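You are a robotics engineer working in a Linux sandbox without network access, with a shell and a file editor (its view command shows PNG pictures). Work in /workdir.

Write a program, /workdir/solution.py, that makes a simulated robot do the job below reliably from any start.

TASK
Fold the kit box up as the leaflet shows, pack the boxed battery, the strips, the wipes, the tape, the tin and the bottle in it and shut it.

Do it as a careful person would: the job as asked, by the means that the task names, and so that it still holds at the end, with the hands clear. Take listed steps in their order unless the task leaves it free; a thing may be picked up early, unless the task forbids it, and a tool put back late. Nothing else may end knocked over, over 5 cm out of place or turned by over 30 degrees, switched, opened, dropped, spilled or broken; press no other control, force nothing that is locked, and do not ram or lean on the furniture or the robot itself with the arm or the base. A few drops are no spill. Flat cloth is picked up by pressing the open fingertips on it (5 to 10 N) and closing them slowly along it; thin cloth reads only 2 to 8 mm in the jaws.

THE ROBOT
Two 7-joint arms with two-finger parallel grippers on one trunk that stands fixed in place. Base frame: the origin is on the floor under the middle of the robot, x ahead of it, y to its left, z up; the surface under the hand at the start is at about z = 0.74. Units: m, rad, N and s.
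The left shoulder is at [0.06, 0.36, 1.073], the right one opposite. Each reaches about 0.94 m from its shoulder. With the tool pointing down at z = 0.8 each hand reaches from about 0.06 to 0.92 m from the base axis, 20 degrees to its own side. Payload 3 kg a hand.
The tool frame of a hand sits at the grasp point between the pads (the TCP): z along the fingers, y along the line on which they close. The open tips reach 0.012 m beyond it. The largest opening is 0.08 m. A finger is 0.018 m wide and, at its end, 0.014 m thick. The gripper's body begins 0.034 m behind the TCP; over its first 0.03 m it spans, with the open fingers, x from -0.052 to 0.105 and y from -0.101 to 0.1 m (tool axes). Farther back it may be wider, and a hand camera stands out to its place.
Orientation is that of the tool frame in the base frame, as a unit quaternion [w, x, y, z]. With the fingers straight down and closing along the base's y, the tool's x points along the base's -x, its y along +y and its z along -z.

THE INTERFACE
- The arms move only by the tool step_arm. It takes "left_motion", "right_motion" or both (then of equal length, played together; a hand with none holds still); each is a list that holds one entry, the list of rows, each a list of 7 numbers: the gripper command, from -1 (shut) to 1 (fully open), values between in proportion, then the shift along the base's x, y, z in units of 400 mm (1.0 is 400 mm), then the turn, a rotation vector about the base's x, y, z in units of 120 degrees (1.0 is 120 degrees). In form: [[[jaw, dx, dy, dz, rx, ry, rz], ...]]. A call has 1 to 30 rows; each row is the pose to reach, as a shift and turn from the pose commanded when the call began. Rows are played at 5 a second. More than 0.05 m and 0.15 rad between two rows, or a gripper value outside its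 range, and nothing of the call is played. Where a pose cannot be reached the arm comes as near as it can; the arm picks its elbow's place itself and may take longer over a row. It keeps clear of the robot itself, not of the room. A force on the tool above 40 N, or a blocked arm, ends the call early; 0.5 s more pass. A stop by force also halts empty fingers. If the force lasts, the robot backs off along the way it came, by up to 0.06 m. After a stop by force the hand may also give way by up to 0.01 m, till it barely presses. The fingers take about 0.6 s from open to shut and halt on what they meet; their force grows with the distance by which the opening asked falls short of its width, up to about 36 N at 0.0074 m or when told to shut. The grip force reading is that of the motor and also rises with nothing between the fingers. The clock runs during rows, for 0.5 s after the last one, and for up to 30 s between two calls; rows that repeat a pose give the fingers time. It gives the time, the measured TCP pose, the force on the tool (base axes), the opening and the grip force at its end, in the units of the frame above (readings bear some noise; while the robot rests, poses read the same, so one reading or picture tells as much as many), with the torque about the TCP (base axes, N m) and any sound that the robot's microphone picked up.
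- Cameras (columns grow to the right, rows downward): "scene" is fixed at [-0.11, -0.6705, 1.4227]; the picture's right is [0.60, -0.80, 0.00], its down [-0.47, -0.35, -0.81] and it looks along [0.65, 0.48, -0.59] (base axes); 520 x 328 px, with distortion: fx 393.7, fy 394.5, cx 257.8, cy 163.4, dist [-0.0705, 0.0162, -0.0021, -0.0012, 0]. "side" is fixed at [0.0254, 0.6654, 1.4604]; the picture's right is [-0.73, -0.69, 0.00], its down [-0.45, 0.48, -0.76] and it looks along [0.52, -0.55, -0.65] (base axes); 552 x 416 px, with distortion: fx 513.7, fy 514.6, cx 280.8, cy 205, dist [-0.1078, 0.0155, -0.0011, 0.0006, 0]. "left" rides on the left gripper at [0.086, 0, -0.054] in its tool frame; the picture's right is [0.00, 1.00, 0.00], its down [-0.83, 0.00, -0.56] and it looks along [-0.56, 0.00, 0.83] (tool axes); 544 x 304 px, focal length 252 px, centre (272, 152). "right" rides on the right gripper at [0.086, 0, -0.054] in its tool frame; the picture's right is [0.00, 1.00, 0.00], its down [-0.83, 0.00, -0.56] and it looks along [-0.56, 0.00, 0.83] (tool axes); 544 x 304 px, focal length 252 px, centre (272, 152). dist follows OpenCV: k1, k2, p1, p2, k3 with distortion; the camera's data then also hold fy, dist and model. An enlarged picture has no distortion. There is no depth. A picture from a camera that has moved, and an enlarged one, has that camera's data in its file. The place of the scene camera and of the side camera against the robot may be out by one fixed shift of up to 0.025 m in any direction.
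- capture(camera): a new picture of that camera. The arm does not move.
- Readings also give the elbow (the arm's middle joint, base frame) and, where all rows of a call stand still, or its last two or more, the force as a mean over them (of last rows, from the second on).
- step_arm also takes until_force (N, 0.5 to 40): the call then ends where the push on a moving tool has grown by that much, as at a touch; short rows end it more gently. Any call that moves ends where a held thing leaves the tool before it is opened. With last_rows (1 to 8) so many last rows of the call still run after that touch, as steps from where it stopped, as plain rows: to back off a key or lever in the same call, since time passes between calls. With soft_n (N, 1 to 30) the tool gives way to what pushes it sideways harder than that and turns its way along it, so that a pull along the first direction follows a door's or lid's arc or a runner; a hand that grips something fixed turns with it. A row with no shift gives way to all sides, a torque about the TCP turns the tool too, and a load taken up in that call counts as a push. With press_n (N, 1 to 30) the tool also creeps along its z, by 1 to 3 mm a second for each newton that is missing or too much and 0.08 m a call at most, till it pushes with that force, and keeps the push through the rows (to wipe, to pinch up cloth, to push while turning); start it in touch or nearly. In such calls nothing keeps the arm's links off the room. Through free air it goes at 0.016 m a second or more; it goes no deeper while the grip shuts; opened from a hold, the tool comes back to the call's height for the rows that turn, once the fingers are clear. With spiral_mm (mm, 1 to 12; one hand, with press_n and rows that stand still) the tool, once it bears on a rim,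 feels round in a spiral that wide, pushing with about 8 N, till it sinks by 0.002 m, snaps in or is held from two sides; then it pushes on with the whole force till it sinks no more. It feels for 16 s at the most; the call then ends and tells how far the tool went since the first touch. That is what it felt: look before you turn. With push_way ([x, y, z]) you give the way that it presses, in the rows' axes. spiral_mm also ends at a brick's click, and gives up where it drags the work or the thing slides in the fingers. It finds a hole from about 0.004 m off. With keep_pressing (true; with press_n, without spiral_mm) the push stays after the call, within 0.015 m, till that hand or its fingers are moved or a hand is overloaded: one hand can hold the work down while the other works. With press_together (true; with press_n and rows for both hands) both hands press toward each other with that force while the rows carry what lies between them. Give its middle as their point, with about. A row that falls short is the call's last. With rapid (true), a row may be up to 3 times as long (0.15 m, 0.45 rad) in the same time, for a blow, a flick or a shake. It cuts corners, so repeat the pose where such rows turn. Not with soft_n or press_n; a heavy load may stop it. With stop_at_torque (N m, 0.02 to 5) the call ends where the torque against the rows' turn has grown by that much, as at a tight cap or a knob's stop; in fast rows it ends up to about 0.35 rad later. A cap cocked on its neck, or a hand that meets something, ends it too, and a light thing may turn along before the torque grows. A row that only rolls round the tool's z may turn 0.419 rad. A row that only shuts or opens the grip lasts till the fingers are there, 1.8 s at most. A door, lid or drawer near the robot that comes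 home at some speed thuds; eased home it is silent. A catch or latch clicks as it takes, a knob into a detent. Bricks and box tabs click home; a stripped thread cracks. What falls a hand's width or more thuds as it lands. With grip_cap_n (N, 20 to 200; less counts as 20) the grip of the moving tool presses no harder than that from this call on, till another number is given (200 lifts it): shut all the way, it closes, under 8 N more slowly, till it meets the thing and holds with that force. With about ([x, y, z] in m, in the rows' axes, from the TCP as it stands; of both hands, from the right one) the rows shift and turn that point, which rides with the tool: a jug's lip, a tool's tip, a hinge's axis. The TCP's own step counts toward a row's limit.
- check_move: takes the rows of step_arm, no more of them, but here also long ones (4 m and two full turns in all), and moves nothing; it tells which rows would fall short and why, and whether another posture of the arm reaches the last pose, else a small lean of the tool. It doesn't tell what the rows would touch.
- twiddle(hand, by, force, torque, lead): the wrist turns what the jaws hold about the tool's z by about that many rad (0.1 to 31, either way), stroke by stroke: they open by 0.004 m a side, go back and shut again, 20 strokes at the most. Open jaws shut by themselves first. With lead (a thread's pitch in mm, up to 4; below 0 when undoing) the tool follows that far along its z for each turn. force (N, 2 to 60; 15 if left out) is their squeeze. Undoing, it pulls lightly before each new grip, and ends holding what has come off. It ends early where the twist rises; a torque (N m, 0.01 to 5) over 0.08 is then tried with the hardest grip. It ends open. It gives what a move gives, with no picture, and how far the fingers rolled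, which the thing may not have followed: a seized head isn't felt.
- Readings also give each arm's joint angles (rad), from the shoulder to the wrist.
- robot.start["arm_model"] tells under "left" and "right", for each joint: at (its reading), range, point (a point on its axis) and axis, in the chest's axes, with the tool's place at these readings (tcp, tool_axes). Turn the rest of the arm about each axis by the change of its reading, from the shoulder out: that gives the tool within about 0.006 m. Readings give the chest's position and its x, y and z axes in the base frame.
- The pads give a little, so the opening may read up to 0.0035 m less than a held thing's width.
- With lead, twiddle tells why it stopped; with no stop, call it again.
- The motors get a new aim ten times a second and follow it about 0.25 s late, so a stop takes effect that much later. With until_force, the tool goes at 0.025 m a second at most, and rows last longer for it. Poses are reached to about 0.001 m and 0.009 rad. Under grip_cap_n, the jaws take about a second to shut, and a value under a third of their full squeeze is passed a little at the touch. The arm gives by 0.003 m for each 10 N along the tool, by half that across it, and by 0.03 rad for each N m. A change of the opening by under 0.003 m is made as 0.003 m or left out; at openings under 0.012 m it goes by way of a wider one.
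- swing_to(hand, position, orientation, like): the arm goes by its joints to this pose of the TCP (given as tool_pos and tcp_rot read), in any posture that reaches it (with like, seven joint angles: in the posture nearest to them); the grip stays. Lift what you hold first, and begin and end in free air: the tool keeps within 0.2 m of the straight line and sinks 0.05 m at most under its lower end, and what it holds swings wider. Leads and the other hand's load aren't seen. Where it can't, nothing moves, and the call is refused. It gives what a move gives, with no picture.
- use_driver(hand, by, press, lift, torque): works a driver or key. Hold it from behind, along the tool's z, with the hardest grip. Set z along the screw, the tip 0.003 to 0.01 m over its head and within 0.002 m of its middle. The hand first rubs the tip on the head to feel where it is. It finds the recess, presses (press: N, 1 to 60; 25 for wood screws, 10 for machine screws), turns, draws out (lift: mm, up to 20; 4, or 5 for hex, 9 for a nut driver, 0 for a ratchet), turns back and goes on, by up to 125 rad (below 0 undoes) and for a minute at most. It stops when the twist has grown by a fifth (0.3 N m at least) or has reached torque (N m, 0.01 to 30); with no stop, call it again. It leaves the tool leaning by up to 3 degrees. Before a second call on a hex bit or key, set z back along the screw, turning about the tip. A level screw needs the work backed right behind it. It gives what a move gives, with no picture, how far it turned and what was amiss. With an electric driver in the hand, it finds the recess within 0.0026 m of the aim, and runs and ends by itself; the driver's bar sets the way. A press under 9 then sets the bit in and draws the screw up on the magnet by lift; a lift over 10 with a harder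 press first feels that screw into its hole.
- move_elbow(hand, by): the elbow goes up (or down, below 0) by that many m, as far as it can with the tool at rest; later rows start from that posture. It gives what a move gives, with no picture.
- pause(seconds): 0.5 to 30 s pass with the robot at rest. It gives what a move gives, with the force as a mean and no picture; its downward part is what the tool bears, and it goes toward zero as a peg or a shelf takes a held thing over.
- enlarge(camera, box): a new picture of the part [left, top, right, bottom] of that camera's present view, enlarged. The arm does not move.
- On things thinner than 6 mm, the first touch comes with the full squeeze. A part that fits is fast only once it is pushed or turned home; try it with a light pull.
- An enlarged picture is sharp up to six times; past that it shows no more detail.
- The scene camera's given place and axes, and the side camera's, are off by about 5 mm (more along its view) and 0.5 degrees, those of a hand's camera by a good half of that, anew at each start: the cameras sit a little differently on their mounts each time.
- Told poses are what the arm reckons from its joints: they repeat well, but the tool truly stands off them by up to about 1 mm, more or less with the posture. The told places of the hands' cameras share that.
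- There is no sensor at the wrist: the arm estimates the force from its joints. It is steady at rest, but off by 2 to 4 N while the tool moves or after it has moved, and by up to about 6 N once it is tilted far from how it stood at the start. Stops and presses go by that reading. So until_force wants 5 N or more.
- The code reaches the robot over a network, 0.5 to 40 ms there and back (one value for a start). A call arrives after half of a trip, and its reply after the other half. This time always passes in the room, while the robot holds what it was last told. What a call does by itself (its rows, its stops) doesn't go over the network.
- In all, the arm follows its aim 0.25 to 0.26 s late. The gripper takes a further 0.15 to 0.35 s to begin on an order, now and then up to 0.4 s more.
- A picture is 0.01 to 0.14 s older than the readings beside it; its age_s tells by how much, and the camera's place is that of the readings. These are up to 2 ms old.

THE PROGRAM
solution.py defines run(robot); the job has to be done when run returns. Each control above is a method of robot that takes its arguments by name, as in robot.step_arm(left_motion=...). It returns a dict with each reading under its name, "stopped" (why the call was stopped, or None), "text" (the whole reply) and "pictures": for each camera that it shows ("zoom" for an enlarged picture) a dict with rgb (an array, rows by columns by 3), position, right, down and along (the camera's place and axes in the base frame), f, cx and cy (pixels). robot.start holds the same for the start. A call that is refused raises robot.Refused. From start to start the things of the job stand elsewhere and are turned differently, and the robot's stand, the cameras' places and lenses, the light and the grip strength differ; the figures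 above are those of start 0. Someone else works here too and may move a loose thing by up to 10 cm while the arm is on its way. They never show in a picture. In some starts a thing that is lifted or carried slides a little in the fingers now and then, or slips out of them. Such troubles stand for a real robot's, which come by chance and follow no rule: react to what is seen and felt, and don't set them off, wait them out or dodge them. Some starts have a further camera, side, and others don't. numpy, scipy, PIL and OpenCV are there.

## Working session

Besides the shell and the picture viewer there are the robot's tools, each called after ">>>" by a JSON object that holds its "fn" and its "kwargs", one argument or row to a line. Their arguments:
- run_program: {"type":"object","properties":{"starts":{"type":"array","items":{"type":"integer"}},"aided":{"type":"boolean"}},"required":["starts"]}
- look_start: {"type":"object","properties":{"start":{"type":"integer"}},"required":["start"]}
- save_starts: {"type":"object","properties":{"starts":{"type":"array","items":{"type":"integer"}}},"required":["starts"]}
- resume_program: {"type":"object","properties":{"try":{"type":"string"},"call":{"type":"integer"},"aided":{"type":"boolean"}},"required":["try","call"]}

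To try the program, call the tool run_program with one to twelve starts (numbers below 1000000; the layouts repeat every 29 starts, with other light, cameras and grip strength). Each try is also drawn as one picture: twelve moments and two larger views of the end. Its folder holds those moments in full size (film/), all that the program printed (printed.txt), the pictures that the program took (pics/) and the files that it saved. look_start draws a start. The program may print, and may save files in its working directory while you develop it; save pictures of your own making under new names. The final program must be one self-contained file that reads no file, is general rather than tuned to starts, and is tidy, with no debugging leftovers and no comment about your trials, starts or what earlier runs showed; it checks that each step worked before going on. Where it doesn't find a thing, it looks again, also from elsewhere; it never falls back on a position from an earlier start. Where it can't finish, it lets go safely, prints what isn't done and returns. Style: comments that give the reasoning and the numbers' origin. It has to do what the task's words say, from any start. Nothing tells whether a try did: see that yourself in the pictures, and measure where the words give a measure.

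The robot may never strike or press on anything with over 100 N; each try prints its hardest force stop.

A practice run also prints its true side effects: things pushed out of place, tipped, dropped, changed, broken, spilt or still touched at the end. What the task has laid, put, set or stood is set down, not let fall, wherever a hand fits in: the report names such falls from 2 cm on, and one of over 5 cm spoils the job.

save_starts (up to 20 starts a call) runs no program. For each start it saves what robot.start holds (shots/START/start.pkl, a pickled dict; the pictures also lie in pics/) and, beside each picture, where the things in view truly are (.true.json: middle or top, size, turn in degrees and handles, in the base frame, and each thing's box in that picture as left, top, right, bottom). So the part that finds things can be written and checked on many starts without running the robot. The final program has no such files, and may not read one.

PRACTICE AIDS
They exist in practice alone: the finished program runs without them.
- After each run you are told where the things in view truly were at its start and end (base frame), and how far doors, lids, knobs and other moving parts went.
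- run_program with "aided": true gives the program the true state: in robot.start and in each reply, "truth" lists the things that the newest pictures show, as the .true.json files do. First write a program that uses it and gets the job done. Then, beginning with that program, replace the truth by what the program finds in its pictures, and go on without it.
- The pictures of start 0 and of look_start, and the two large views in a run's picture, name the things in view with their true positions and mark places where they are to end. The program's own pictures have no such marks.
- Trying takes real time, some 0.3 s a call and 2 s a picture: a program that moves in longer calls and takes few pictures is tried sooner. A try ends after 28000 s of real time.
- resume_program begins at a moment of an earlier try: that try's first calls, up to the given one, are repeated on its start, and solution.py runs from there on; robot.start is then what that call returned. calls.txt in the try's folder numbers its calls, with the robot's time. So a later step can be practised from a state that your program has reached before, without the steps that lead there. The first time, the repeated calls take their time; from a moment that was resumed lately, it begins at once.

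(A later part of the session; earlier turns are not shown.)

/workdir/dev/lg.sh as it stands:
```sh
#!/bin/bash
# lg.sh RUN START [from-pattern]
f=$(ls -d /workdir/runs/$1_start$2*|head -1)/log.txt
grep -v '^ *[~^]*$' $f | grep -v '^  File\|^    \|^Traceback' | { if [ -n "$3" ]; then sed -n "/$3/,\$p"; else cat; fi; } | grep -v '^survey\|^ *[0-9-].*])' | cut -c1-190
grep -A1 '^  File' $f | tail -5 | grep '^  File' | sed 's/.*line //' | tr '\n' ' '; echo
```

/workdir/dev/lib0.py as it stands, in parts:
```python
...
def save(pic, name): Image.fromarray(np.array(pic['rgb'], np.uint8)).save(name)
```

```bash
cd /workdir && dev/lg.sh 066 91 | grep -v "check share" | head -170
```

```text
==== survey #0 t=0
edge [478.  -0.] leaflet [910. 186. 740.] clutter 189 {'battery': [612.0, 435.0], 'strips': [800.0, -278.0], 'wipes': [732.0, 354.0], 'tape': [608.0, -300.0], 'tin': [818.0, 345.0], 'bottle'
==== near side #17 t=23
plan [654.  50.] 31 [] 391.7
#30 down 3.3: t=39 r(170.0,33.1,0.7) F(0,-1,0) op0.0 off(-2,1,1d,tilt0) 
#34 preload: t=44 r(162.8,33.5,0.1) F(19,-1,7) op0.0 l(-42.1,46.5,6.2) F(3,7,27) op0.0 off(-2,0,-0d,tilt0) 
#35 lifted: t=50 r(152.0,33.1,26.4) F(20,-2,4) op0.0 off(-7,-0,-0d,tilt0) Ls=31
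#38 58: t=58 r(139.5,-71.1,33.9) F(5,-1,-2) op0.0 off(-7,-0,1d,tilt0) Ls=54
#39 folded: t=60 r(78.1,-70.6,22.3) F(15,-1,15) op0.0 off(-7,-0,1d,tilt0) LFe=-18 Ls=144
#44 inspect share 0.87 +-0.4 moved [-4.9, -1.1],0.1 err [0.7, -0.6],-0.1 near side=80/86
==== far side #44 t=72
plan [596. -60.] 0 ['tape'] 14.3
aside tape [ 628.         -334.47633559  750.        ] 0 0.39835090989631133
grasp tape [ 608. -300.  750.] 0 cost 0.0 right 180 66.0 True
  seen tape [(0.97, [-0.9, -1.5, 0.0], 0)] ([225.0, -275.0, 10.0], 0)
#50 gripped: t=84 r(226.7,-275.6,7.0) F(-1,0,0) op43.3 LFe=-15 Ls=86
in hand tape [(0.7, [-0.3, 0.2, 0.0], 0)]
#56 set: t=90 r(228.1,-312.9,7.2) F(1,-2,1) op43.3 
#62 inspect share 0.86 +-0.4 moved [-0.3, 0.0],0.0 err [0.4, -0.6],-0.1 near side=80/86
plan [596. -60.] 0 [] 9.3
#68 pinched: t=108 l(109.1,49.5,22.2) F(-0,-0,1) op2.5 Ls=84 LBe=-15
#69 slid: t=112 l(108.9,49.2,22.8) F(-1,-0,-0) op2.5 
#73 inspect share 0.86 +-0.4 moved [0.2, -0.2],0.1 err [0.2, -1.2],0.1 near side=80/84
plan [596. -60.] 0 [] 5.4
#86 down 3.0: t=134 r(-170.9,33.8,1.2) F(-0,-1,0) op0.0 off(-0,1,-0d,tilt0) 
#90 preload: t=139 r(-165.5,32.0,4.4) F(-18,2,-1) op0.0 l(39.6,45.9,4.5) F(7,2,27) op0.0 Rs=3
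#91 lifted: t=145 r(-151.5,31.3,35.4) F(-15,-2,8) op0.0 Rs=42
#94 58: t=153 r(-138.6,-70.4,34.0) F(-5,-2,-2) op0.0 Rs=63
#95 folded: t=156 r(-86.6,-70.0,24.5) F(-7,0,13) op0.0 RFe=-8 Rs=140
#100 inspect share 0.83 +-0.4 moved [0.6, -0.6],-0.6 err [0.0, -1.0],-0.2 near side=80/84 far side=83
==== near front ear #100 t=167
plan [595. -61.] 0 [] -3.8
#110 pinched: t=182 r(108.8,-122.9,32.7) F(-1,0,3) op2.5 LFe=-1
#116 ear released: t=201 r(72.8,-84.9,82.9) F(-0,-0,0) op29.5 LFe=89 Ls=87
==== far front ear #116 t=201
plan [595. -60.] -1 [] -3.8
#120 pinched: t=209 r(-107.8,-123.1,31.9) F(1,-1,0) op2.5 RFe=-0
#126 ear released: t=227 r(-73.0,-85.2,82.4) F(-1,-0,-1) op29.5 RFe=88 Rs=84
==== near back ear #126 t=227
plan [596. -60.] 0 [] -3.7
!!!! UPSET Upset('the box has moved') ['fold_ear', 'hold_for', 'check']
==== near back ear #134 t=238
#139 inspect share 0.96 +-0.4 moved [-0.5, -0.2],-0.1 err [0.8, -1.1],-0.1 near side=80/87 near back ear=-13/-15
plan [595. -61.] -1 [] -3.8
#149 pinched: t=259 l(116.7,122.4,32.1) F(-3,-1,1) op2.5 off(-2,1,1d,tilt0) 
#155 ear released: t=278 l(72.0,85.7,82.4) F(-1,-0,0) op29.5 off(-2,1,1d,tilt0) LBe=88
==== far back ear #155 t=278
plan [594. -61.] -1 [] -3.8
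#159 pinched: t=286 l(-109.0,123.1,32.6) F(1,-2,1) op2.5 
#165 ear released: t=304 l(-73.3,86.1,83.2) F(0,-0,-1) op29.5 RBe=88
==== front #165 t=304
plan [595. -60.] -1 [] -3.8
#178 down 3.1: t=319 r(0.3,-212.4,0.4) F(-1,-0,1) op0.0 
#181 preload: t=323 r(0.5,-206.5,0.4) F(-1,-13,1) op0.0 l(-1.7,19.2,3.3) F(7,5,24) op0.0 
#182 lifted: t=329 r(0.7,-169.2,73.2) F(-2,-1,-0) op0.0 off(-2,1,0d,tilt0) top=4 front=2
#187 inspect share 1.00 +-0.4 moved [0.0, -0.3],-0.2 err [1.6, -1.3],-0.2 near side=80/87 front=5/2 top=2/4 inner=-4/-2
!!!! UPSET Upset('the front wall did not come up') ['fold_front']
==== front #187 t=337
#192 inspect share 1.00 +-0.4 moved [-0.4, -0.1],0.0 err [1.2, -1.4],-0.2 near side=79/87
plan [596. -61.] -1 [] -3.7
#205 down 3.0: t=358 r(0.0,-213.0,0.7) F(0,-0,2) op0.0 off(-1,1,1d,tilt0) 
#208 preload: t=362 r(0.4,-204.6,0.4) F(1,-12,2) op0.0 l(-1.7,19.6,3.3) F(6,5,24) op0.0 off(-1,1,1d,tilt0) 
#209 lifted: t=368 r(0.1,-167.4,73.1) F(-1,-4,0) op0.0 off(-1,1,1d,tilt0) inner=9 top=18 front=37
#214 inspect share 0.99 +-0.4 moved [-0.5, -0.3],-0.2 err [0.8, -1.5],-0.2 near side=80/87 front=18/15 top=2/6 inner=1/0
#225 engaged 3.2: t=389 r(0.2,-200.4,21.0) F(-0,-6,2) op0.0 off(-1,2,1d,tilt0) inner=0 top=6 front=15
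#226 roll 70: t=392 r(0.3,-158.0,76.9) F(0,-4,0) op0.0 off(-1,2,1d,tilt0) inner=7 top=15 front=46
#227 roll 90: t=394 r(0.8,-125.7,96.1) F(1,-4,2) op0.0 off(-1,2,1d,tilt2) front=64
#228 roll 110: t=396 r(0.4,-100.3,96.9) F(1,-3,2) op21.7 off(-1,2,1d,tilt1) front=89
#229 roll 130: t=397 r(0.4,-99.9,87.8) F(1,-5,4) op49.3 off(-1,2,1d,tilt1) inner=13 top=26 front=91 LFe=97 RFe=93
#230 roll 150: t=399 r(0.2,-91.0,83.5) F(-0,-4,3) op49.6 off(-1,2,1d,tilt0) top=44 LFe=99
#232 roll 168: t=401 r(-0.3,-85.5,80.9) F(-0,-1,5) op49.9 off(-1,2,1d,tilt0) top=60 LFe=92 RFe=96
#233 roll 186: t=403 r(-0.1,-82.0,73.3) F(-1,-0,6) op49.8 off(-1,2,1d,tilt0) top=82 front=87 RFe=93 Rs=87
#234 roll 204: t=404 r(-0.3,-80.2,69.3) F(-2,1,7) op49.8 off(-1,2,1d,tilt0) top=94 LFe=89 RFe=90 Ls=90 Rs=90
#235 roll 222: t=406 r(-0.3,-82.4,61.6) F(-0,3,6) op49.9 top=90 inner=35
   #236 STOP stopped in row 29 (right hand): the held thing left the tool; the commanded pose is now the measured one
#237 rolled: t=413 r(-0.3,-78.1,14.0) F(0,3,5) op25.6 inner=58 front=90 top=98
#238 squeezing: t=416 r(-0.3,-85.8,13.0) F(0,0,3) op9.5 inner=102 top=79
   #239 heard: click, click
#239 down: t=418 r(-1.1,-85.6,7.4) F(5,-2,21) op9.5 inner=99 top=82
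#240 rocked: t=422 r(-2.0,-85.8,6.2) F(5,-4,29) op9.5 off(-1,1,-0d,tilt1) inner=89 top=91
#241 eased: t=424 r(-2.5,-84.3,5.9) F(7,-2,29) op12.4 inner=88
#247 inspect share 0.99 +-0.4 moved [-0.1, 0.0],-0.1 err [0.8, -1.1],0.1 front=90/89 top=46/92 inner=44/87
==== flap #247 t=429
plan [596. -62.] -1 [] -3.5
#260 down 3.1: t=447 l(0.4,361.6,1.2) F(-1,1,-1) op0.0 
#264 preload: t=452 l(-0.4,358.1,1.3) F(-1,22,1) op0.0 r(-0.1,194.8,6.0) F(8,-7,27) op0.0 
#265 lifted: t=458 l(-0.4,349.1,26.7) F(2,21,9) op0.0 flap=38
#268 58: t=465 l(-0.2,335.0,29.9) F(-1,5,2) op0.0 flap=65
#269 folded: t=467 l(-0.5,299.7,25.3) F(-0,4,3) op0.0 flap=128
#274 inspect share 0.98 +-0.4 moved [-0.1, -0.9],-0.0 err [0.3, -1.4],-0.0 top=88/92 inner=92/87
==== near wing #274 t=479
plan [597. -62.] -1 [] -3.5
#286 down 0.0: t=494 l(161.4,247.8,-2.5) F(-1,-1,0) op0.0 flap=75
#290 preload: t=499 l(153.9,248.1,-2.4) F(16,1,4) op0.0 r(-85.3,224.7,5.5) F(5,-3,26) op0.0 off(-3,1,0d,tilt0) 
#291 lifted: t=505 l(143.1,248.7,18.7) F(16,2,4) op0.0 off(-5,1,0d,tilt0) Lwing=31
#294 58: t=512 l(133.4,274.5,28.3) F(7,0,0) op0.0 off(-5,1,0d,tilt0) Lwing=57
#295 folded: t=515 l(79.9,274.3,10.7) F(2,0,4) op0.0 off(-5,1,0d,tilt0) Lwing=165
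#300 inspect share 0.95 +-0.4 moved [-4.2, -0.4],-0.0 err [-0.0, -1.0],-0.2 top=88/92 inner=92/88 near wing=118/98
==== far wing #300 t=527
plan [600. -62.] -1 [] -7.7
#313 down 3.1: t=545 l(-157.6,247.6,0.8) F(-0,-1,1) op0.0 Lwing=89
#317 preload: t=550 l(-151.7,247.9,4.2) F(-19,-2,0) op0.0 r(77.2,224.7,5.3) F(7,-8,27) op0.0 off(0,2,-0d,tilt0) Rwing=4
#318 lifted: t=556 l(-139.1,248.3,31.3) F(-16,-1,8) op0.0 off(0,2,-0d,tilt0) Rwing=44
#321 58: t=563 l(-130.1,274.1,29.0) F(-6,-1,-2) op0.0 off(0,2,-0d,tilt0) Rwing=63
#322 folded: t=566 l(-84.5,273.3,10.2) F(-1,-0,6) op0.0 off(0,2,-0d,tilt0) Rwing=158
#327 inspect share 0.97 +-0.4 moved [0.7, 0.5],0.2 err [0.5, -1.2],-0.1 top=88/92 inner=92/88 near wing=96/89 far wing=94
==== back #327 t=579
plan [600. -61.] -1 [] -7.8
#334 pinched: t=590 l(-0.9,312.6,20.2) F(-1,-1,-0) op2.9 r(-0.5,-86.0,30.1) F(0,-1,0) op9.5 Rwing=94
#339 clear: t=602 l(-0.9,269.2,163.6) F(-2,-1,-0) op50.1 
#343 up: t=616 l(-1.5,67.7,200.7) F(-2,-0,0) op0.0 lid=59
#350 inspect share 0.97 +-0.4 moved [-0.2, -0.5],0.1 err [0.5, -0.9],0.2 inner=92/88 near wing=96/89 back=14 lid=26/27
==== battery #350 t=628
plan [600. -61.] -1 [] -7.8
grasp battery [613. 435. 748.] 137 cost 0.4 left 137 70.0 True
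  seen battery [(0.95, [-1.5, -0.0, 0.5], 0)] ([-5.0, 498.0, 8.0], 0)
#356 gripped: t=639 l(-4.9,497.8,7.1) F(-1,1,3) op47.5 lid=27
in hand battery [(0.6, [0.2, 2.1, 0.0], 0)]
#363 set: t=650 l(-41.5,-26.3,9.9) F(-1,-1,2) op47.5 off(-1,2,-0d,tilt0) back=13
  seen battery [(0.94, [2.1, -1.3, 0.5], 0)] ([-42.0, -27.0, 11.0], 0)
==== strips #367 t=653
grasp strips [ 800. -280.  748.] 88 cost 0.7 right -92 62.0 True
  seen strips [(0.97, [0.1, -1.1, 0.0], 1)] ([-202.0, -213.0, 8.0], 0)
#374 gripped: t=667 r(-203.3,-215.0,6.8) F(-1,-2,2) op38.9 off(-1,2,-0d,tilt0) 
in hand strips [(0.65, [-1.4, -0.3, 0.0], 0)]
#380 set: t=675 r(-4.9,38.4,10.5) F(-0,-1,2) op38.9 
  seen strips [(0.96, [0.5, 0.1, 0.0], 0)] ([-5.0, 39.0, 11.0], 0)
==== wipes #384 t=678
grasp wipes [730. 355. 749.] 67 cost 0.6 left -113 68.0 True
  seen wipes [(0.97, [0.7, -0.7, 0.0], 0)] ([-124.0, 419.0, 9.0], 0)
#390 gripped: t=691 l(-125.0,418.9,7.3) F(-1,-1,-0) op44.9 
in hand wipes [(0.67, [0.9, 0.9, 0.0], 0)]
#397 set: t=701 l(48.9,5.7,10.1) F(-1,-2,-0) op44.9 off(-1,2,-0d,tilt0) 
  seen wipes [(0.86, [3.3, -1.5, 0.0], -2)] ([49.0, 6.0, 12.0], 0)
==== tape #401 t=704
grasp tape [ 628. -336.  750.] 0 cost 0.0 right 180 66.0 True
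  seen tape [(0.96, [-1.7, -1.2, 0.0], 0)] ([-33.0, -272.0, 10.0], 0)
#408 gripped: t=717 r(-31.7,-273.4,7.1) F(0,-1,2) op43.3 off(-1,2,-0d,tilt0) 
in hand tape [(0.59, [-1.8, 0.5, 0.0], -89)]
#414 set: t=725 r(52.3,-49.6,10.2) F(0,-1,2) op43.3 
  seen tape [(0.77, [-0.2, 1.8, 0.0], 0)] ([52.0, -49.0, 13.0], 0)
==== tin #418 t=729
grasp tin [818. 345. 749.] 0 cost 0.0 left 180 62.0 True
  seen tin [(0.81, [-0.4, -1.2, 0.0], 0)] ([-214.0, 411.0, 9.0], 0)
#424 gripped: t=741 l(-214.0,410.4,7.2) F(-1,-1,-1) op38.9 
in hand tin []
#430 set: t=751 l(53.6,54.9,10.8) F(-2,-1,0) op38.9 off(-1,2,-0d,tilt0) 
  seen tin [(0.64, [-3.9, -0.1, 0.0], 0)] ([53.0, 55.0, 12.0], 0)
==== bottle #434 t=755
grasp bottle [ 567. -399.  749.] 78 cost 0.7 right -102 52.0 True
  seen bottle [(0.88, [-0.2, -0.8, 0.0], -1)] ([26.0, -339.0, 9.0], 0)
#441 gripped: t=768 r(25.4,-340.1,7.1) F(-0,0,1) op29.4 off(-1,2,-0d,tilt0) 
in hand bottle []
#447 set: t=776 r(-60.5,39.5,10.2) F(-1,-0,2) op29.4 
  seen bottle [(0.82, [-0.1, -0.5, 0.0], -1)] ([-60.0, 41.0, 12.0], 0)
==== count #451 t=780
plan [600. -60.] -1 [] -7.9
#454 inspect share 0.98 +-0.4 moved [-0.4, -1.8],0.1 err [0.6, -1.7],-0.1 inner=92/88 near wing=96/89
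count battery [0.84, 0.84]
count strips [0.9, 0.9]
count wipes [0.66, 0.85]
count tape [0.86, 0.87]
count tin [0.77, 0.8]
count bottle [0.9, 0.88]
==== lid #454 t=784
plan [600. -62.] -1 [] -7.7
   #462 STOP stopped in row 11 (left hand): the force on the tool passed its limit at 49 N (the readings are from after the stop); the commanded pose is now the measured one
!!!! UPSET Upset('stopped in row 11 (left hand): the force on the tool passed its limit at 49 N (the readings are from af ['shut', 'move', 'play']
==== lid #462 t=804
#467 inspect share 0.97 +-0.4 moved [-0.6, -2.8],-0.3 err [0.4, -1.7],-0.1 inner=92/89 flap=80/75 near wing=96/89 lid=22/24
```

```bash
cd /workdir && dev/lg.sh 066 89 | grep -v "check share" | head -170
```

```text
==== survey #0 t=0
edge [332.  -0.] leaflet [719.  36. 740.] clutter 243 {'battery': [480.0, 267.0], 'strips': [677.0, -273.0], 'wipes': [600.0, 198.0], 'tape': [763.0, -323.0], 'tin': [587.0, 324.0], 'bottle'
==== near side #17 t=23
plan [480. -76.] 162 [] 378.9
#30 down 3.1: t=39 l(170.5,34.2,1.0) F(0,-1,1) op0.0 
#34 preload: t=44 l(163.2,34.2,0.3) F(19,-2,7) op0.0 r(-42.3,46.7,6.8) F(3,2,26) op0.0 off(-2,1,0d,tilt0) 
#35 lifted: t=50 l(152.8,33.7,27.4) F(20,-3,5) op0.0 off(-4,1,0d,tilt0) Rs=32
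#38 58: t=58 l(140.6,-71.4,34.0) F(6,1,-1) op0.0 off(-5,1,0d,tilt0) Rs=55
#39 folded: t=61 l(80.1,-71.5,22.2) F(13,-7,17) op0.0 off(-5,1,0d,tilt0) RFe=-18 Rs=144
#44 inspect share 0.87 +-0.4 moved [-4.1, -0.5],-0.0 err [-0.0, -1.6],-0.3 near side=80/87
==== far side #44 t=72
plan [484. -24.] 189 ['strips'] 9.2
aside strips [ 677.         -377.01756068  748.        ] 0 1.0439092321973202
grasp strips [ 677. -273.  748.] 68 cost 0.6 right -112 62.0 True
  seen strips [(0.97, [-0.3, 2.2, 0.0], 0)] ([-245.0, 130.0, 8.0], 0)
#50 gripped: t=86 r(-244.5,127.2,7.7) F(-0,-0,0) op38.9 off(-0,2,0d,tilt0) 
in hand strips [(0.61, [3.5, -3.6, 0.0], 1)]
#57 set: t=95 r(-280.8,223.8,8.1) F(0,-3,4) op38.9 off(-0,2,0d,tilt0) 
#63 inspect share 0.86 +-0.4 moved [-0.1, 0.0],-0.0 err [-0.1, -1.6],-0.3 near side=80/87
plan [484. -24.] 189 [] 4.2
#69 pinched: t=115 r(108.3,49.6,21.7) F(-1,0,2) op2.6 Rs=84 RBe=-17
#70 slid: t=119 r(108.6,49.5,22.6) F(0,2,2) op2.6 
#74 inspect share 0.86 +-0.4 moved [-1.9, -0.7],-0.0 err [-0.9, -0.9],-0.1 near side=80/84
plan [486. -23.] 189 [] 0.2
#87 down 3.3: t=141 l(-169.4,33.4,0.7) F(0,0,2) op0.0 
#91 preload: t=146 l(-164.0,32.2,4.1) F(-20,1,-1) op0.0 r(39.6,46.8,4.9) F(7,0,27) op0.0 off(1,1,0d,tilt0) Ls=4
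#92 lifted: t=152 l(-148.6,31.8,36.3) F(-19,-3,11) op0.0 off(2,1,0d,tilt0) Ls=45
#95 58: t=160 l(-131.9,-70.2,34.3) F(-3,-1,-1) op0.0 off(2,1,0d,tilt0) Ls=69
#96 folded: t=162 l(-84.1,-70.1,24.3) F(-6,-4,15) op0.0 off(2,1,0d,tilt0) LFe=-11 Ls=141
#101 inspect share 0.82 +-0.4 moved [1.2, -0.4],0.6 err [-1.3, -1.3],0.5 near side=80/84 far side=5
!!!! UPSET Upset('the far side stands at 5 degrees') ['fold_side', 'expect']
==== far side #101 t=174
#106 inspect share 0.82 +-0.4 moved [0.1, 0.1],0.0 err [-1.1, -1.2],0.5 near side=80/84
plan [484. -23.] 190 [] -0.0
!!!! UPSET Upset('the box has moved') ['fold_side', 'hold_for', 'check']
==== far side #109 t=183
#114 inspect share 0.82 +-0.4 moved [-0.2, 0.1],-0.0 err [-1.3, -1.2],0.5 near side=80/84
plan [484. -23.] 190 [] -0.0
!!!! UPSET Upset('the box has moved') ['fold_side', 'hold_for', 'check']
==== far side #117 t=193
#122 inspect share 0.82 +-0.4 moved [0.0, 0.0],-0.0 err [-1.3, -1.2],0.5 near side=80/84 far side=85
plan [484. -23.] 190 [] -0.0
==== near front ear #122 t=199
plan [484. -23.] 190 [] -6.0
#132 pinched: t=214 l(109.5,-123.6,32.9) F(1,-2,2) op2.6 off(2,0,-1d,tilt0) RFe=-0 Rs=87
#138 ear released: t=233 l(73.5,-86.2,83.1) F(-0,1,-0) op29.7 off(2,0,-1d,tilt0) RFe=88
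==== far front ear #138 t=233
plan [485. -23.] 190 [] -5.9
#142 pinched: t=241 l(-107.6,-123.5,32.4) F(-1,0,-1) op2.6 LFe=1 Ls=88
#148 ear released: t=260 l(-71.6,-85.4,82.9) F(1,0,-2) op29.7 LFe=88 Ls=85
==== near back ear #148 t=260
plan [484. -24.] 190 [] -5.8
#158 pinched: t=275 r(108.4,124.0,32.7) F(3,1,1) op2.6 off(2,1,-1d,tilt0) RBe=1
#164 ear released: t=294 r(71.9,86.0,83.1) F(-1,-1,0) op29.7 RBe=87
==== far back ear #164 t=294
plan [484. -23.] 190 [] -6.0
#168 pinched: t=302 r(-108.6,123.4,32.5) F(3,-0,1) op2.6 
#174 ear released: t=321 r(-73.5,85.6,83.0) F(0,-1,2) op29.7 LBe=88
==== front #174 t=321
plan [484. -23.] 190 [] -6.2
#187 down 2.6: t=336 l(0.2,-212.7,0.3) F(-1,-3,5) op0.0 off(2,-0,0d,tilt0) 
   #188 STOP stopped in row 3 (left hand): the force on the tool passed its limit at 40 N (the readings are from after the stop); the commanded pose is now the measured one
#190 preload: t=340 l(0.1,-205.8,0.3) F(-1,-10,1) op0.0 r(-1.4,20.4,5.2) F(1,3,6) op0.0 off(1,2,0d,tilt0) 
#191 lifted: t=346 l(-0.1,-171.9,73.3) F(-0,-6,1) op0.0 off(1,5,0d,tilt0) inner=11 top=13 front=33
#196 inspect share 1.00 +-0.4 moved [1.1, 4.1],0.2 err [-0.8, -0.8],0.2 near side=80/87 front=14/12 inner=-5/-0
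#207 engaged 2.5: t=368 l(0.4,-204.3,8.2) F(-1,-7,1) op0.0 off(2,1,0d,tilt0) inner=-0 top=-1 front=12
#208 roll 70: t=372 l(0.8,-151.5,81.0) F(1,-4,1) op0.0 inner=7 top=8 front=55
#209 roll 90: t=373 l(0.6,-116.9,99.0) F(3,-3,1) op0.0 off(1,1,0d,tilt2) front=73
#210 roll 110: t=375 l(0.4,-97.8,96.5) F(2,-5,2) op21.5 off(1,1,0d,tilt2) inner=9 top=11 front=91 RFe=91 LFe=91
#211 roll 130: t=376 l(0.3,-99.7,86.6) F(2,-6,2) op49.8 off(1,1,0d,tilt1) inner=14 top=28 LFe=93 RFe=94
#212 roll 150: t=378 l(0.0,-91.4,81.6) F(0,-6,2) op49.8 top=46
#214 roll 168: t=381 l(-0.6,-85.1,79.2) F(-0,1,6) op50.2 off(1,3,0d,tilt0) inner=12 top=63 front=89 RFe=91
#215 roll 186: t=382 l(-0.7,-82.1,72.5) F(0,-1,5) op50.2 off(1,3,0d,tilt0) top=85 front=86 LFe=91 Ls=88
#216 roll 204: t=384 l(-0.6,-80.0,68.5) F(-1,1,6) op50.2 off(1,3,0d,tilt0) top=94 inner=14 Ls=90 Rs=90
#217 roll 222: t=385 l(-0.2,-83.3,60.3) F(2,3,6) op50.2 top=90 inner=38 LFe=89
#218 rolled: t=391 l(-0.1,-77.0,12.7) F(-0,3,3) op26.4 off(2,1,0d,tilt0) inner=58 front=90 top=98
#219 squeezing: t=394 l(0.4,-84.6,13.1) F(-0,-1,4) op8.9 off(2,2,0d,tilt0) inner=112 top=68 Ls=88 Rs=88
   #220 heard: click, click
#220 down: t=397 l(-0.3,-84.4,6.7) F(3,-4,21) op9.6 off(2,2,0d,tilt0) inner=94 top=87
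#221 rocked: t=400 l(-0.6,-84.3,6.2) F(5,-5,30) op9.6 off(2,2,0d,tilt0) inner=89 top=92
#222 eased: t=402 l(-1.0,-82.6,6.1) F(4,-0,31) op12.5 off(1,2,0d,tilt0) 
#228 inspect share 0.99 +-0.3 moved [1.4, 0.6],0.1 err [-0.3, -0.2],-0.0 front=88/89 top=54/92 inner=35/88
==== flap #228 t=409
plan [485. -28.] 190 [] -5.5
#241 down 3.6: t=426 r(0.1,362.5,0.7) F(1,-1,8) op0.0 
#245 preload: t=432 r(-0.2,357.6,0.8) F(-1,20,7) op0.0 l(0.3,195.5,6.3) F(6,-9,27) op0.0 
#246 lifted: t=437 r(0.0,351.2,23.7) F(1,21,8) op0.0 flap=32
#249 58: t=444 r(-0.6,339.5,29.8) F(0,6,1) op0.0 flap=57
#250 folded: t=447 r(-0.5,299.9,25.6) F(-0,4,4) op0.0 flap=127
#255 inspect share 0.97 +-0.4 moved [-0.4, -1.0],0.0 err [-0.4, -0.6],0.2 top=88/92 inner=92/88
==== near wing #255 t=459
plan [485. -27.] 190 [] -5.6
#268 down 3.4: t=476 r(161.7,247.7,1.0) F(-0,1,3) op0.0 flap=74
#272 preload: t=482 r(155.1,248.2,1.3) F(15,1,10) op0.0 l(-83.6,225.2,5.8) F(7,-7,26) op0.0 off(-2,1,0d,tilt0) 
#273 lifted: t=487 r(145.7,249.0,22.4) F(16,3,5) op0.0 off(-4,2,0d,tilt0) Rwing=31
#276 58: t=495 r(135.0,274.0,29.1) F(7,2,3) op0.0 off(-4,2,0d,tilt0) Rwing=55
#277 folded: t=498 r(82.9,274.0,11.3) F(3,1,6) op0.0 off(-4,2,0d,tilt0) Rwing=164
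#282 inspect share 0.98 +-0.4 moved [-4.3, 1.0],0.3 err [-0.8, -0.6],0.4 top=88/92 inner=92/88 near wing=16/97
!!!! UPSET Upset('the near wing stands at 16 degrees') ['fold_wing', 'expect']
==== near wing #282 t=511
#287 inspect share 0.91 +-0.4 moved [0.1, 0.1],-0.0 err [-0.7, -0.5],0.4 top=88/92 inner=92/88 near wing=75/97
plan [489. -28.] 190 [] -4.9
#297 58: t=531 r(128.7,273.7,28.2) F(1,1,3) op0.0 Rwing=97
#298 folded: t=534 r(87.2,273.8,11.4) F(4,2,5) op0.0 Rwing=164
#303 inspect share 0.97 +-0.4 moved [-1.6, -0.1],0.1 err [-1.0, -0.3],0.4 top=88/92 inner=92/88 near wing=116/98
==== far wing #303 t=547
plan [489. -29.] 190 [] -6.7
#316 down 3.6: t=565 r(-157.9,247.7,1.4) F(0,1,1) op0.0 off(2,0,0d,tilt0) Rwing=90
#320 preload: t=570 r(-149.9,248.6,5.9) F(-20,2,2) op0.0 l(77.8,225.0,5.5) F(5,-12,27) op0.0 off(1,2,0d,tilt0) Lwing=6
#321 lifted: t=576 r(-136.8,248.5,32.5) F(-17,2,11) op0.0 off(2,1,0d,tilt0) Lwing=45
#324 58: t=584 r(-126.2,274.5,28.2) F(-4,1,-1) op0.0 off(1,2,0d,tilt0) Lwing=67
#325 folded: t=587 r(-82.4,274.2,9.7) F(-1,-0,9) op0.0 off(1,3,0d,tilt0) Lwing=160
#330 inspect share 0.98 +-0.4 moved [1.3, 1.4],0.0 err [-1.0, 0.1],0.1 top=88/92 inner=92/88 near wing=96/90 far wing=94
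==== back #330 t=600
plan [489. -30.] 190 [] -7.5
#337 pinched: t=611 r(-0.5,312.6,21.0) F(-1,2,0) op2.6 l(-0.4,-86.0,30.3) F(0,-3,-0) op9.6 Lwing=94
#342 clear: t=624 r(-0.1,269.0,163.1) F(-1,0,1) op50.5 
#346 up: t=638 r(-0.1,67.5,199.7) F(1,1,1) op0.0 
#353 inspect share 0.95 +-0.4 moved [0.1, -0.2],0.3 err [-0.4, -0.9],-0.0 near wing=96/90 back=14 lid=15/15
==== battery #353 t=649
plan [489. -29.] 190 [] -7.4
grasp battery [480. 269. 748.] 22 cost 0.2 left -158 70.0 True
  seen battery [(0.85, [-0.0, 0.8, 0.5], 0)] ([-42.0, -293.0, 8.0], 0)
#359 gripped: t=660 l(-42.6,-294.3,7.3) F(-2,-1,1) op47.5 top=90
in hand battery []
#365 set: t=669 l(-40.4,-26.1,10.7) F(-1,0,-1) op47.5 off(0,2,-0d,tilt0) back=13
  seen battery [(0.95, [3.9, 1.8, 0.5], 0)] ([-39.0, -26.0, 11.0], 0)
==== strips #369 t=672
grasp strips [ 681. -374.  748.] 0 cost 1.4 right 180 62.0 True
  seen strips [(0.97, [1.9, 1.6, 0.0], 0)] ([-125.0, 376.0, 8.0], 0)
#375 gripped: t=684 r(-128.3,375.7,6.6) F(-1,2,1) op38.9 off(0,2,-0d,tilt0) lid=15
in hand strips [(0.57, [0.3, -0.0, 0.0], 0)]
#381 set: t=694 r(-5.5,40.2,9.9) F(-1,1,3) op38.9 off(0,2,-0d,tilt0) 
  seen strips [(0.94, [-0.7, 3.7, 0.0], 0)] ([-6.0, 43.0, 11.0], 0)
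==== wipes #385 t=698
grasp wipes [601. 199. 749.] 143 cost 0.5 left 143 68.0 True
  seen wipes [(0.97, [0.3, 0.3, 0.0], 1)] ([-148.0, -201.0, 9.0], 0)
#391 gripped: t=711 l(-148.2,-201.6,7.5) F(0,-1,-0) op44.9 off(0,2,-0d,tilt0) 
in hand wipes [(0.57, [-0.2, 0.4, 0.0], -2)]
#397 set: t=719 l(49.9,5.3,10.8) F(1,-1,2) op44.6 off(-1,2,-0d,tilt0) 
  seen wipes [(0.89, [2.8, 0.7, 0.0], -1)] ([51.0, 6.0, 12.0], 0)
==== tape #401 t=723
grasp tape [ 766. -324.  750.] 0 cost 0.0 right 180 66.0 True
  seen tape [(0.94, [1.5, 1.2, 0.0], 0)] ([-218.0, 341.0, 10.0], 0)
#408 gripped: t=736 r(-220.0,340.6,6.7) F(0,0,2) op42.9 off(-1,2,-0d,tilt0) 
in hand tape [(0.68, [1.3, -0.5, 0.0], 80)]
#415 set: t=747 r(53.4,-48.2,9.6) F(0,1,2) op42.9 off(1,2,-0d,tilt0) 
  seen tape [(0.92, [0.7, 4.0, 0.0], 0)] ([54.0, -46.0, 13.0], 0)
==== tin #419 t=751
grasp tin [589. 324. 749.] 0 cost 0.0 left 180 62.0 True
  seen tin [(0.81, [-2.3, -1.4, 0.0], 0)] ([-161.0, -327.0, 9.0], 0)
#426 gripped: t=764 l(-158.6,-326.2,6.9) F(2,-0,2) op38.9 off(1,2,-0d,tilt0) 
in hand tin []
#433 set: t=773 l(54.4,53.9,10.3) F(0,-1,1) op38.9 
  seen tin [(0.64, [-2.7, -0.1, 0.0], 0)] ([55.0, 56.0, 12.0], 0)
==== bottle #437 t=777
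grasp bottle [ 477. -516.  749.] 171 cost 0.1 right 171 52.0 True
  seen bottle [(0.92, [-0.5, 2.9, 0.0], 0)] ([99.0, 482.0, 9.0], 0)
#444 gripped: t=790 r(98.3,479.1,7.0) F(0,-0,2) op29.4 
in hand bottle []
#451 set: t=801 r(-60.2,39.2,10.6) F(0,1,2) op29.4 off(0,2,-0d,tilt0) 
  seen bottle [(0.85, [0.6, -0.1, 0.0], -1)] ([-60.0, 39.0, 12.0], 0)
==== count #455 t=804
plan [489. -28.] 190 [] -7.5
#458 inspect share 0.98 +-0.4 moved [-0.1, 1.5],0.2 err [-0.3, -0.7],0.1 near wing=96/90
count battery [0.74, 0.81]
count strips [0.92, 0.83]
count wipes [0.85, 0.77]
count tape [0.89, 0.68]
count tin [0.73, 0.8]
```

```bash
cd /workdir && dev/lg.sh 066 91 "==== lid" | head -80; echo ------; dev/lg.sh 066 89 "==== lid" | head -40; echo; dev/lg.sh 062 61 "==== back" | head -14; ls runs/066_start91*; ls runs | tail -30
```

```text
==== lid #454 t=784
plan [600. -62.] -1 [] -7.7
#457 check share 0.87 +-0.8 moved [-0.6, 0.8],0.1 err [0.0, -0.9],0.1
   #462 STOP stopped in row 11 (left hand): the force on the tool passed its limit at 49 N (the readings are from after the stop); the commanded pose is now the measured one
!!!! UPSET Upset('stopped in row 11 (left hand): the force on the tool passed its limit at 49 N (the readings are from af ['shut', 'move', 'play']
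==== lid #462 t=804
#467 inspect share 0.97 +-0.4 moved [-0.6, -2.8],-0.3 err [0.4, -1.7],-0.1 inner=92/89 flap=80/75 near wing=96/89 lid=22/24
lid slope 171.5 0.24
plan [602. -64.] -1 [] -7.5
#470 check share 0.85 +-0.8 moved [-0.1, 1.7],0.0 err [0.3, 0.1],-0.2
   #475 STOP stopped in row 11 (left hand): the force on the tool passed its limit at 52 N (the readings are from after the stop); the commanded pose is now the measured one
!!!! UPSET Upset('stopped in row 11 (left hand): the force on the tool passed its limit at 52 N (the readings are from af ['shut', 'move', 'play']
==== lid #475 t=832
#481 inspect share 0.97 +-0.4 moved [-2.1, -3.9],-0.8 err [1.1, -1.9],-0.0 flap=84/75 near wing=96/89 lid=26/27
lid slope 171.5 0.24
plan [604. -66.] -2 [] -7.2
#484 check share 0.78 +-1.0 moved [-0.3, 0.7],0.1 err [0.8, -1.2],0.2
#489 over: t=859 l(-0.1,-10.6,150.3) F(-0,-1,1) op0.0 r(-0.1,-97.5,38.7) F(-1,-1,0) op0.0 inner=89 flap=102 lid=66
#490 straddle: t=865 l(0.2,55.6,59.7) F(-2,-1,-1) op80.0 r(-0.2,-97.5,38.6) F(-0,-0,0) op0.0 back=16
#493 tucked: t=872 r(-0.0,-84.1,58.2) F(-1,-1,2) op0.0 l(0.2,55.8,60.0) F(-2,-1,-1) op80.0 
#494 follow: t=873 l(-0.3,55.2,56.5) F(-1,-1,-1) op80.0 r(-0.0,-83.8,58.4) F(-1,-1,2) op0.0 
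#496 off flap: t=876 r(0.0,-53.9,101.8) F(-0,-2,1) op0.0 l(-0.1,54.8,56.6) F(-2,-1,-1) op80.0 
#497 pressed: t=881 r(0.2,-57.9,57.4) F(-1,0,1) op0.0 l(-0.1,54.4,56.6) F(-2,-1,-1) op80.0 
#505 inspect share 0.97 +-0.4 moved [0.3, -0.2],-0.1 err [1.1, -1.5],-0.1 flap=94/65 near wing=96/89 back=14 lid=23/25
lid slope 183.0 0.24
!!!! UPSET Upset('the lid has not stayed shut') ['shut']
==== lid #505 t=900
#510 inspect share 0.95 +-0.4 moved [0.0, -0.1],0.0 err [1.1, -1.5],-0.1 flap=99/65 near wing=96/89
lid slope 183.0 0.25
plan [604. -65.] -2 [] -7.2
#513 check share 0.77 +-1.0 moved [-0.3, 0.3],0.1 err [0.8, -1.2],0.2
#518 over: t=925 l(0.9,-11.4,150.4) F(0,-1,2) op0.0 r(-0.1,-97.0,38.2) F(0,-1,0) op0.0 
#519 straddle: t=931 l(-0.4,55.5,59.9) F(-1,-0,-1) op80.0 r(-0.2,-97.0,38.1) F(0,-1,0) op0.0 
#522 tucked: t=937 r(0.1,-83.1,57.5) F(-0,-1,2) op0.0 l(-0.1,55.1,59.8) F(-1,-0,0) op80.0 
#523 follow: t=938 l(0.1,53.7,56.2) F(-0,-0,-1) op80.0 r(0.1,-82.9,57.6) F(-0,1,2) op0.0 
#525 off flap: t=942 r(-0.0,-52.9,101.6) F(1,-3,-1) op0.0 l(0.2,53.5,56.3) F(1,-1,-1) op80.0 
#526 pressed: t=947 r(-0.7,-57.3,56.3) F(-1,-1,2) op0.0 l(0.1,53.5,56.3) F(-0,-0,-0) op80.0 
#534 inspect share 0.96 +-0.4 moved [0.1, 0.1],-0.2 err [0.9, -1.1],0.1 flap=93/64 near wing=96/89 back=14 lid=24/26
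lid slope 183.0 0.24
!!!! UPSET Upset('the lid has not stayed shut') ['shut']
==== lid #534 t=966
#539 inspect share 0.95 +-0.4 moved [0.3, 0.0],0.0 err [1.2, -1.1],0.1 flap=99/64 near wing=96/89
lid slope 183.0 0.24
plan [604. -65.] -2 [] -7.2
#542 check share 0.75 +-1.0 moved [-0.3, 1.0],0.1 err [0.9, -0.1],0.2
#547 over: t=991 l(0.6,-10.5,151.0) F(-1,-1,2) op0.0 r(0.1,-97.7,39.1) F(-0,-1,1) op0.0 flap=100 lid=68
#548 straddle: t=997 l(0.2,55.0,59.5) F(-1,0,0) op80.0 r(0.1,-97.7,39.0) F(-1,-0,0) op0.0 
#551 tucked: t=1003 r(-0.2,-83.5,58.6) F(-1,-1,0) op0.0 l(0.1,55.0,59.6) F(-1,-1,1) op80.0 
#552 follow: t=1004 l(-0.1,53.7,56.1) F(-1,-0,-1) op80.0 r(-0.1,-83.5,58.6) F(-1,-1,0) op0.0 
#554 off flap: t=1008 r(0.1,-54.5,102.0) F(-1,-2,0) op0.0 l(-0.1,53.7,56.1) F(-1,-0,-1) op80.0 
#555 pressed: t=1012 r(-0.4,-57.9,56.8) F(-1,-0,2) op0.0 l(-0.0,53.8,56.2) F(-1,-1,-1) op80.0 
#563 inspect share 0.96 +-0.4 moved [0.0, -0.6],-0.2 err [0.8, -1.8],0.0 flap=94/64 near wing=96/89 back=14 lid=25/27
lid slope 182.5 0.24
!!!! UPSET Upset('the lid has not stayed shut') ['shut']
==== lid #563 t=1032
#568 inspect share 0.95 +-0.4 moved [0.1, -0.0],-0.0 err [0.9, -1.8],0.0 flap=99/64 near wing=96/89
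lid slope 183.0 0.24
plan [604. -65.] -2 [] -7.2
#571 check share 0.74 +-1.0 moved [-0.2, 0.7],0.2 err [0.7, -1.1],0.5
#576 over: t=1057 l(0.2,-11.3,151.1) F(-1,-1,2) op0.0 r(0.2,-97.8,38.4) F(-1,-0,0) op0.0 lid=66
#577 straddle: t=1062 l(0.4,55.5,59.7) F(-2,1,0) op80.0 r(0.2,-97.9,38.3) F(-0,-0,0) op0.0 
#580 tucked: t=1069 r(-0.5,-84.1,58.0) F(-0,0,2) op0.0 l(0.2,55.1,60.0) F(-1,1,0) op80.0 
#581 follow: t=1070 l(0.1,53.8,56.6) F(-2,1,0) op80.0 r(-0.4,-83.9,57.9) F(-0,0,2) op0.0 
#583 off flap: t=1074 r(-0.2,-54.1,100.6) F(0,-2,1) op0.0 l(0.1,53.6,56.8) F(-2,1,0) op80.0 
#584 pressed: t=1078 r(-0.3,-58.4,56.6) F(-1,0,2) op0.0 l(0.2,53.6,56.8) F(-1,1,-0) op80.0 
#592 inspect share 0.96 +-0.4 moved [0.3, -0.6],-0.1 err [1.0, -1.7],0.0 flap=93/64 near wing=96/89 back=15 lid=26/28
lid slope 183.0 0.25
!!!! UPSET Upset('the lid has not stayed shut') ['shut']

------
==== lid #458 t=809
plan [489. -29.] 190 [] -7.4
#461 check share 0.78 +-0.7 moved [-0.2, -0.6],-0.3 err [-0.5, -1.3],-0.2
#466 over: t=830 r(-0.5,-11.3,151.5) F(-0,2,4) op0.0 l(-0.3,-97.1,38.9) F(1,-0,-0) op0.0 off(1,2,0d,tilt0) lid=60 Lwing=92
#467 straddle: t=835 r(-0.6,55.3,61.1) F(-1,2,1) op79.9 l(-0.3,-97.2,38.9) F(-0,0,-1) op0.0 lid=71 back=90
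#470 tucked: t=843 l(0.1,-84.2,57.8) F(-1,-1,1) op0.0 r(-0.8,56.1,61.1) F(-0,4,4) op79.9 flap=99 lid=73 back=89
#471 follow: t=844 r(-0.5,54.1,56.9) F(-1,4,1) op79.9 l(0.2,-84.3,58.0) F(1,-2,-0) op0.0 lid=79
#473 off flap: t=847 l(0.5,-53.4,101.9) F(0,-1,0) op0.0 r(-0.5,53.6,57.3) F(-1,2,2) op79.9 flap=95 RBe=90
#474 pressed: t=852 l(0.1,-57.6,57.6) F(1,-0,3) op0.0 r(-0.6,53.6,56.8) F(-1,2,1) op79.9 flap=90 lid=90
#482 inspect share 0.94 +-0.4 moved [0.4, -0.0],0.3 err [0.1, -0.3],0.1 near wing=96/90 lid=89/92
lid slope 179.0 0.92


==== back #269 t=498
plan [552. 109.] 181 [] -7.8
#272 check share 0.86 +-0.8 moved [-0.1, 0.3],-0.0 err [0.7, -0.1],0.2
#276 pinched: t=509 r(-0.8,312.8,20.7) F(-1,1,-2) op2.7 l(-0.0,-86.3,30.0) F(-1,-1,0) op9.4 inner=94 Lwing=94
#281 clear: t=522 r(-0.3,270.7,164.0) F(-1,2,0) op50.5 top=86
#285 up: t=536 r(-0.2,67.6,200.2) F(-1,0,-1) op0.0 inner=96
#292 inspect share 0.91 +-0.4 moved [-0.2, 0.4],-0.0 err [0.5, -0.6],0.6 near side=81/89 near front ear=86/90 top=88/83 inner=91/96 near wing=110/89 back=14 lid=12/13
==== battery #292 t=547
plan [553. 109.] 181 [] -7.9
grasp battery [598. 416. 748.] 85 cost 0.7 left -95 70.0 True
  seen battery [(0.93, [-2.1, 0.2, 0.5], 0)] ([-56.0, -306.0, 8.0], 0)
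#298 gripped: t=559 l(-54.3,-306.3,6.8) F(1,-1,-0) op47.6 top=83
#302 check share 0.83 +-0.9 moved [0.5, -0.0],-0.2 err [1.0, -0.6],0.3
in hand battery []
calls.txt
film
film.png
log.txt
pics
printed.txt
solution.py
states.pkl
views.pkl
052_start80
053_start62
054_start62
055_start58
055_start61
055_start62
055_start80
056_start58
056_start61
056_start62
056_start80
057_start58
057_start61
057_start62
057_start80
058_start29
059_start29
060_start29
061_start29
062_start58
062_start61
062_start62
062_start80
063_start80
064_start80
065_start80
066_start87
066_start89
066_start91
066_start97
```

View /workdir/runs/066_start91/film.png

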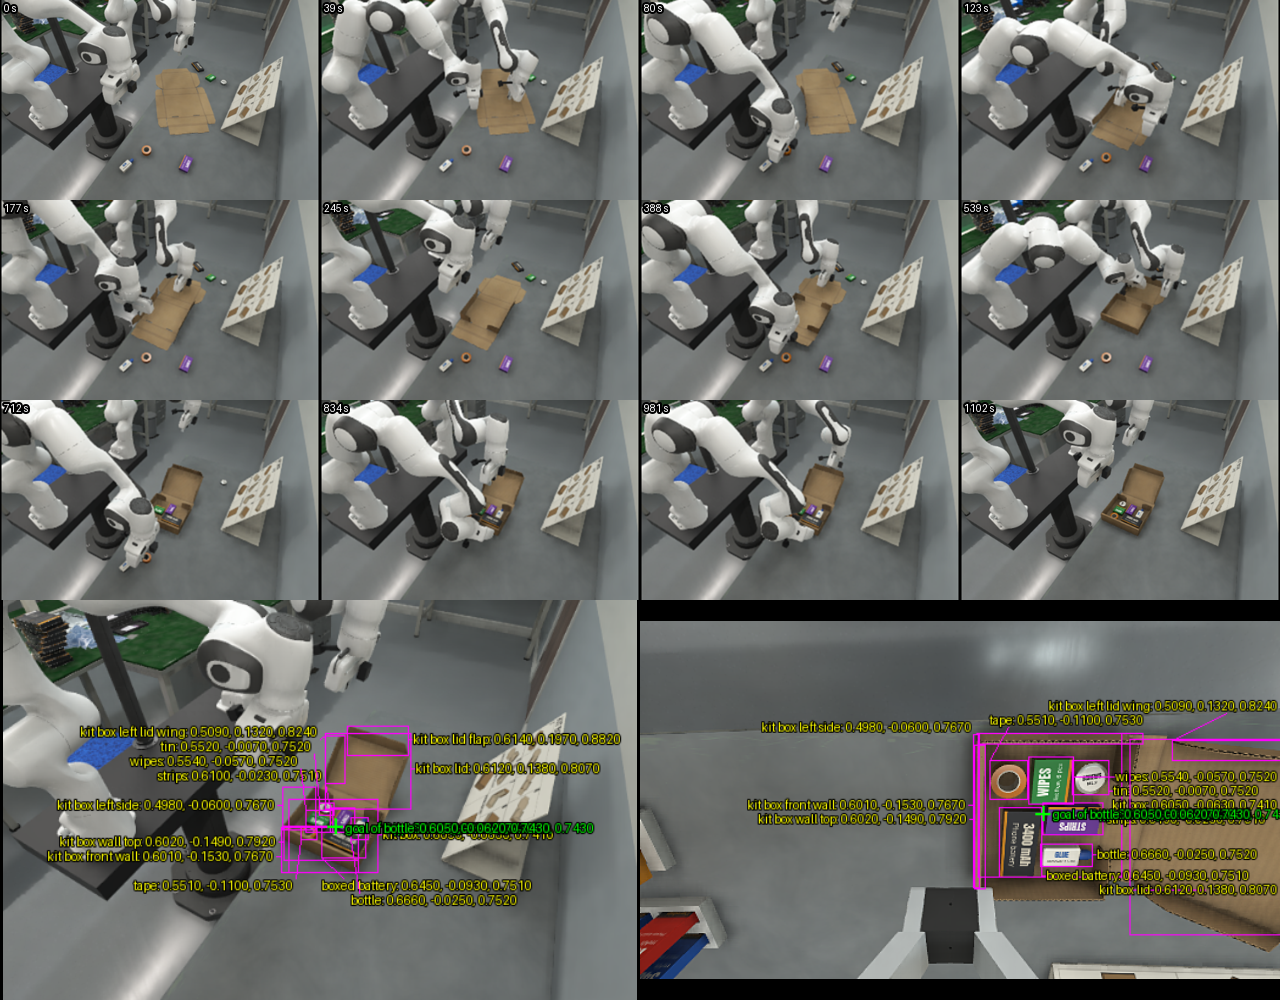

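```bash
cd /workdir && ls runs/066_start91/film; ls runs/066_start91/pics | wc -l; ls runs/066_start91/pics | sed -n '100,130p'; cat runs/066_start91/printed.txt | tail; sed -n '335,352p;455,465p' runs/066_start91/calls.txt | cut -c1-200
```

```text
00_0s.png
01_39s.png
02_80s.png
03_123s.png
04_177s.png
05_245s.png
06_388s.png
07_539s.png
08_712s.png
09_834s.png
10_981s.png
11_1102s.png
276
221_left.png
222_right.json
222_right.png
226_left.json
226_left.png
227_right.json
227_right.png
229_left.json
229_left.png
230_right.json
230_right.png
236_right.json
236_right.png
250_left.json
250_left.png
251_right.json
251_right.png
253_left.json
253_left.png
254_right.json
254_right.png
259_right.json
259_right.png
285_left.json
285_left.png
286_right.json
286_right.png
288_left.json
288_left.png
289_right.json
289_right.png
Stopped because the lid has not stayed shut. Not done: lid
335 594.0 s step_arm
336 597.5 s pause
337 600.0 s step_arm
338 601.5 s step_arm
339 602.5 s step_arm
340 606.2 s step_arm
341 608.3 s step_arm
342 614.8 s step_arm
343 616.1 s step_arm
344 618.6 s pause
345 621.6 s step_arm
346 622.5 s step_arm
347 623.6 s step_arm
348 627.5 s step_arm
349 627.5 s capture
350 627.5 s capture
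351 630.8 s step_arm
352 633.9 s step_arm
455 788.8 s step_arm
456 788.8 s capture
457 788.9 s capture
458 791.6 s step_arm
459 792.9 s step_arm
460 795.2 s step_arm
461 801.8 s step_arm
462 804.4 s step_arm
463 805.9 s step_arm
464 807.4 s step_arm
465 811.9 s step_arm
```

```bash
cd /workdir && python3 -c "
from PIL import Image
import glob
fs=sorted(glob.glob('runs/066_start91/pics/*.png'))
print([f.split('/')[-1] for f in fs if 320<int(f.split('/')[-1][:3])<356])
sel=[f for f in fs if int(f.split('/')[-1][:3]) in (326,327,329,330,349,350)]
ims=[Image.open(f).resize((816,456),Image.LANCZOS) for f in sel]
W=Image.new('RGB',(816*2,456*3))
for i,im in enumerate(ims): W.paste(im,(816*(i%2),456*(i//2)))
W.save('/tmp/a.png')
"
```

```text
['324_left.png', '342_left.png', '343_right.png', '345_left.png', '346_right.png', '351_left.png']
```

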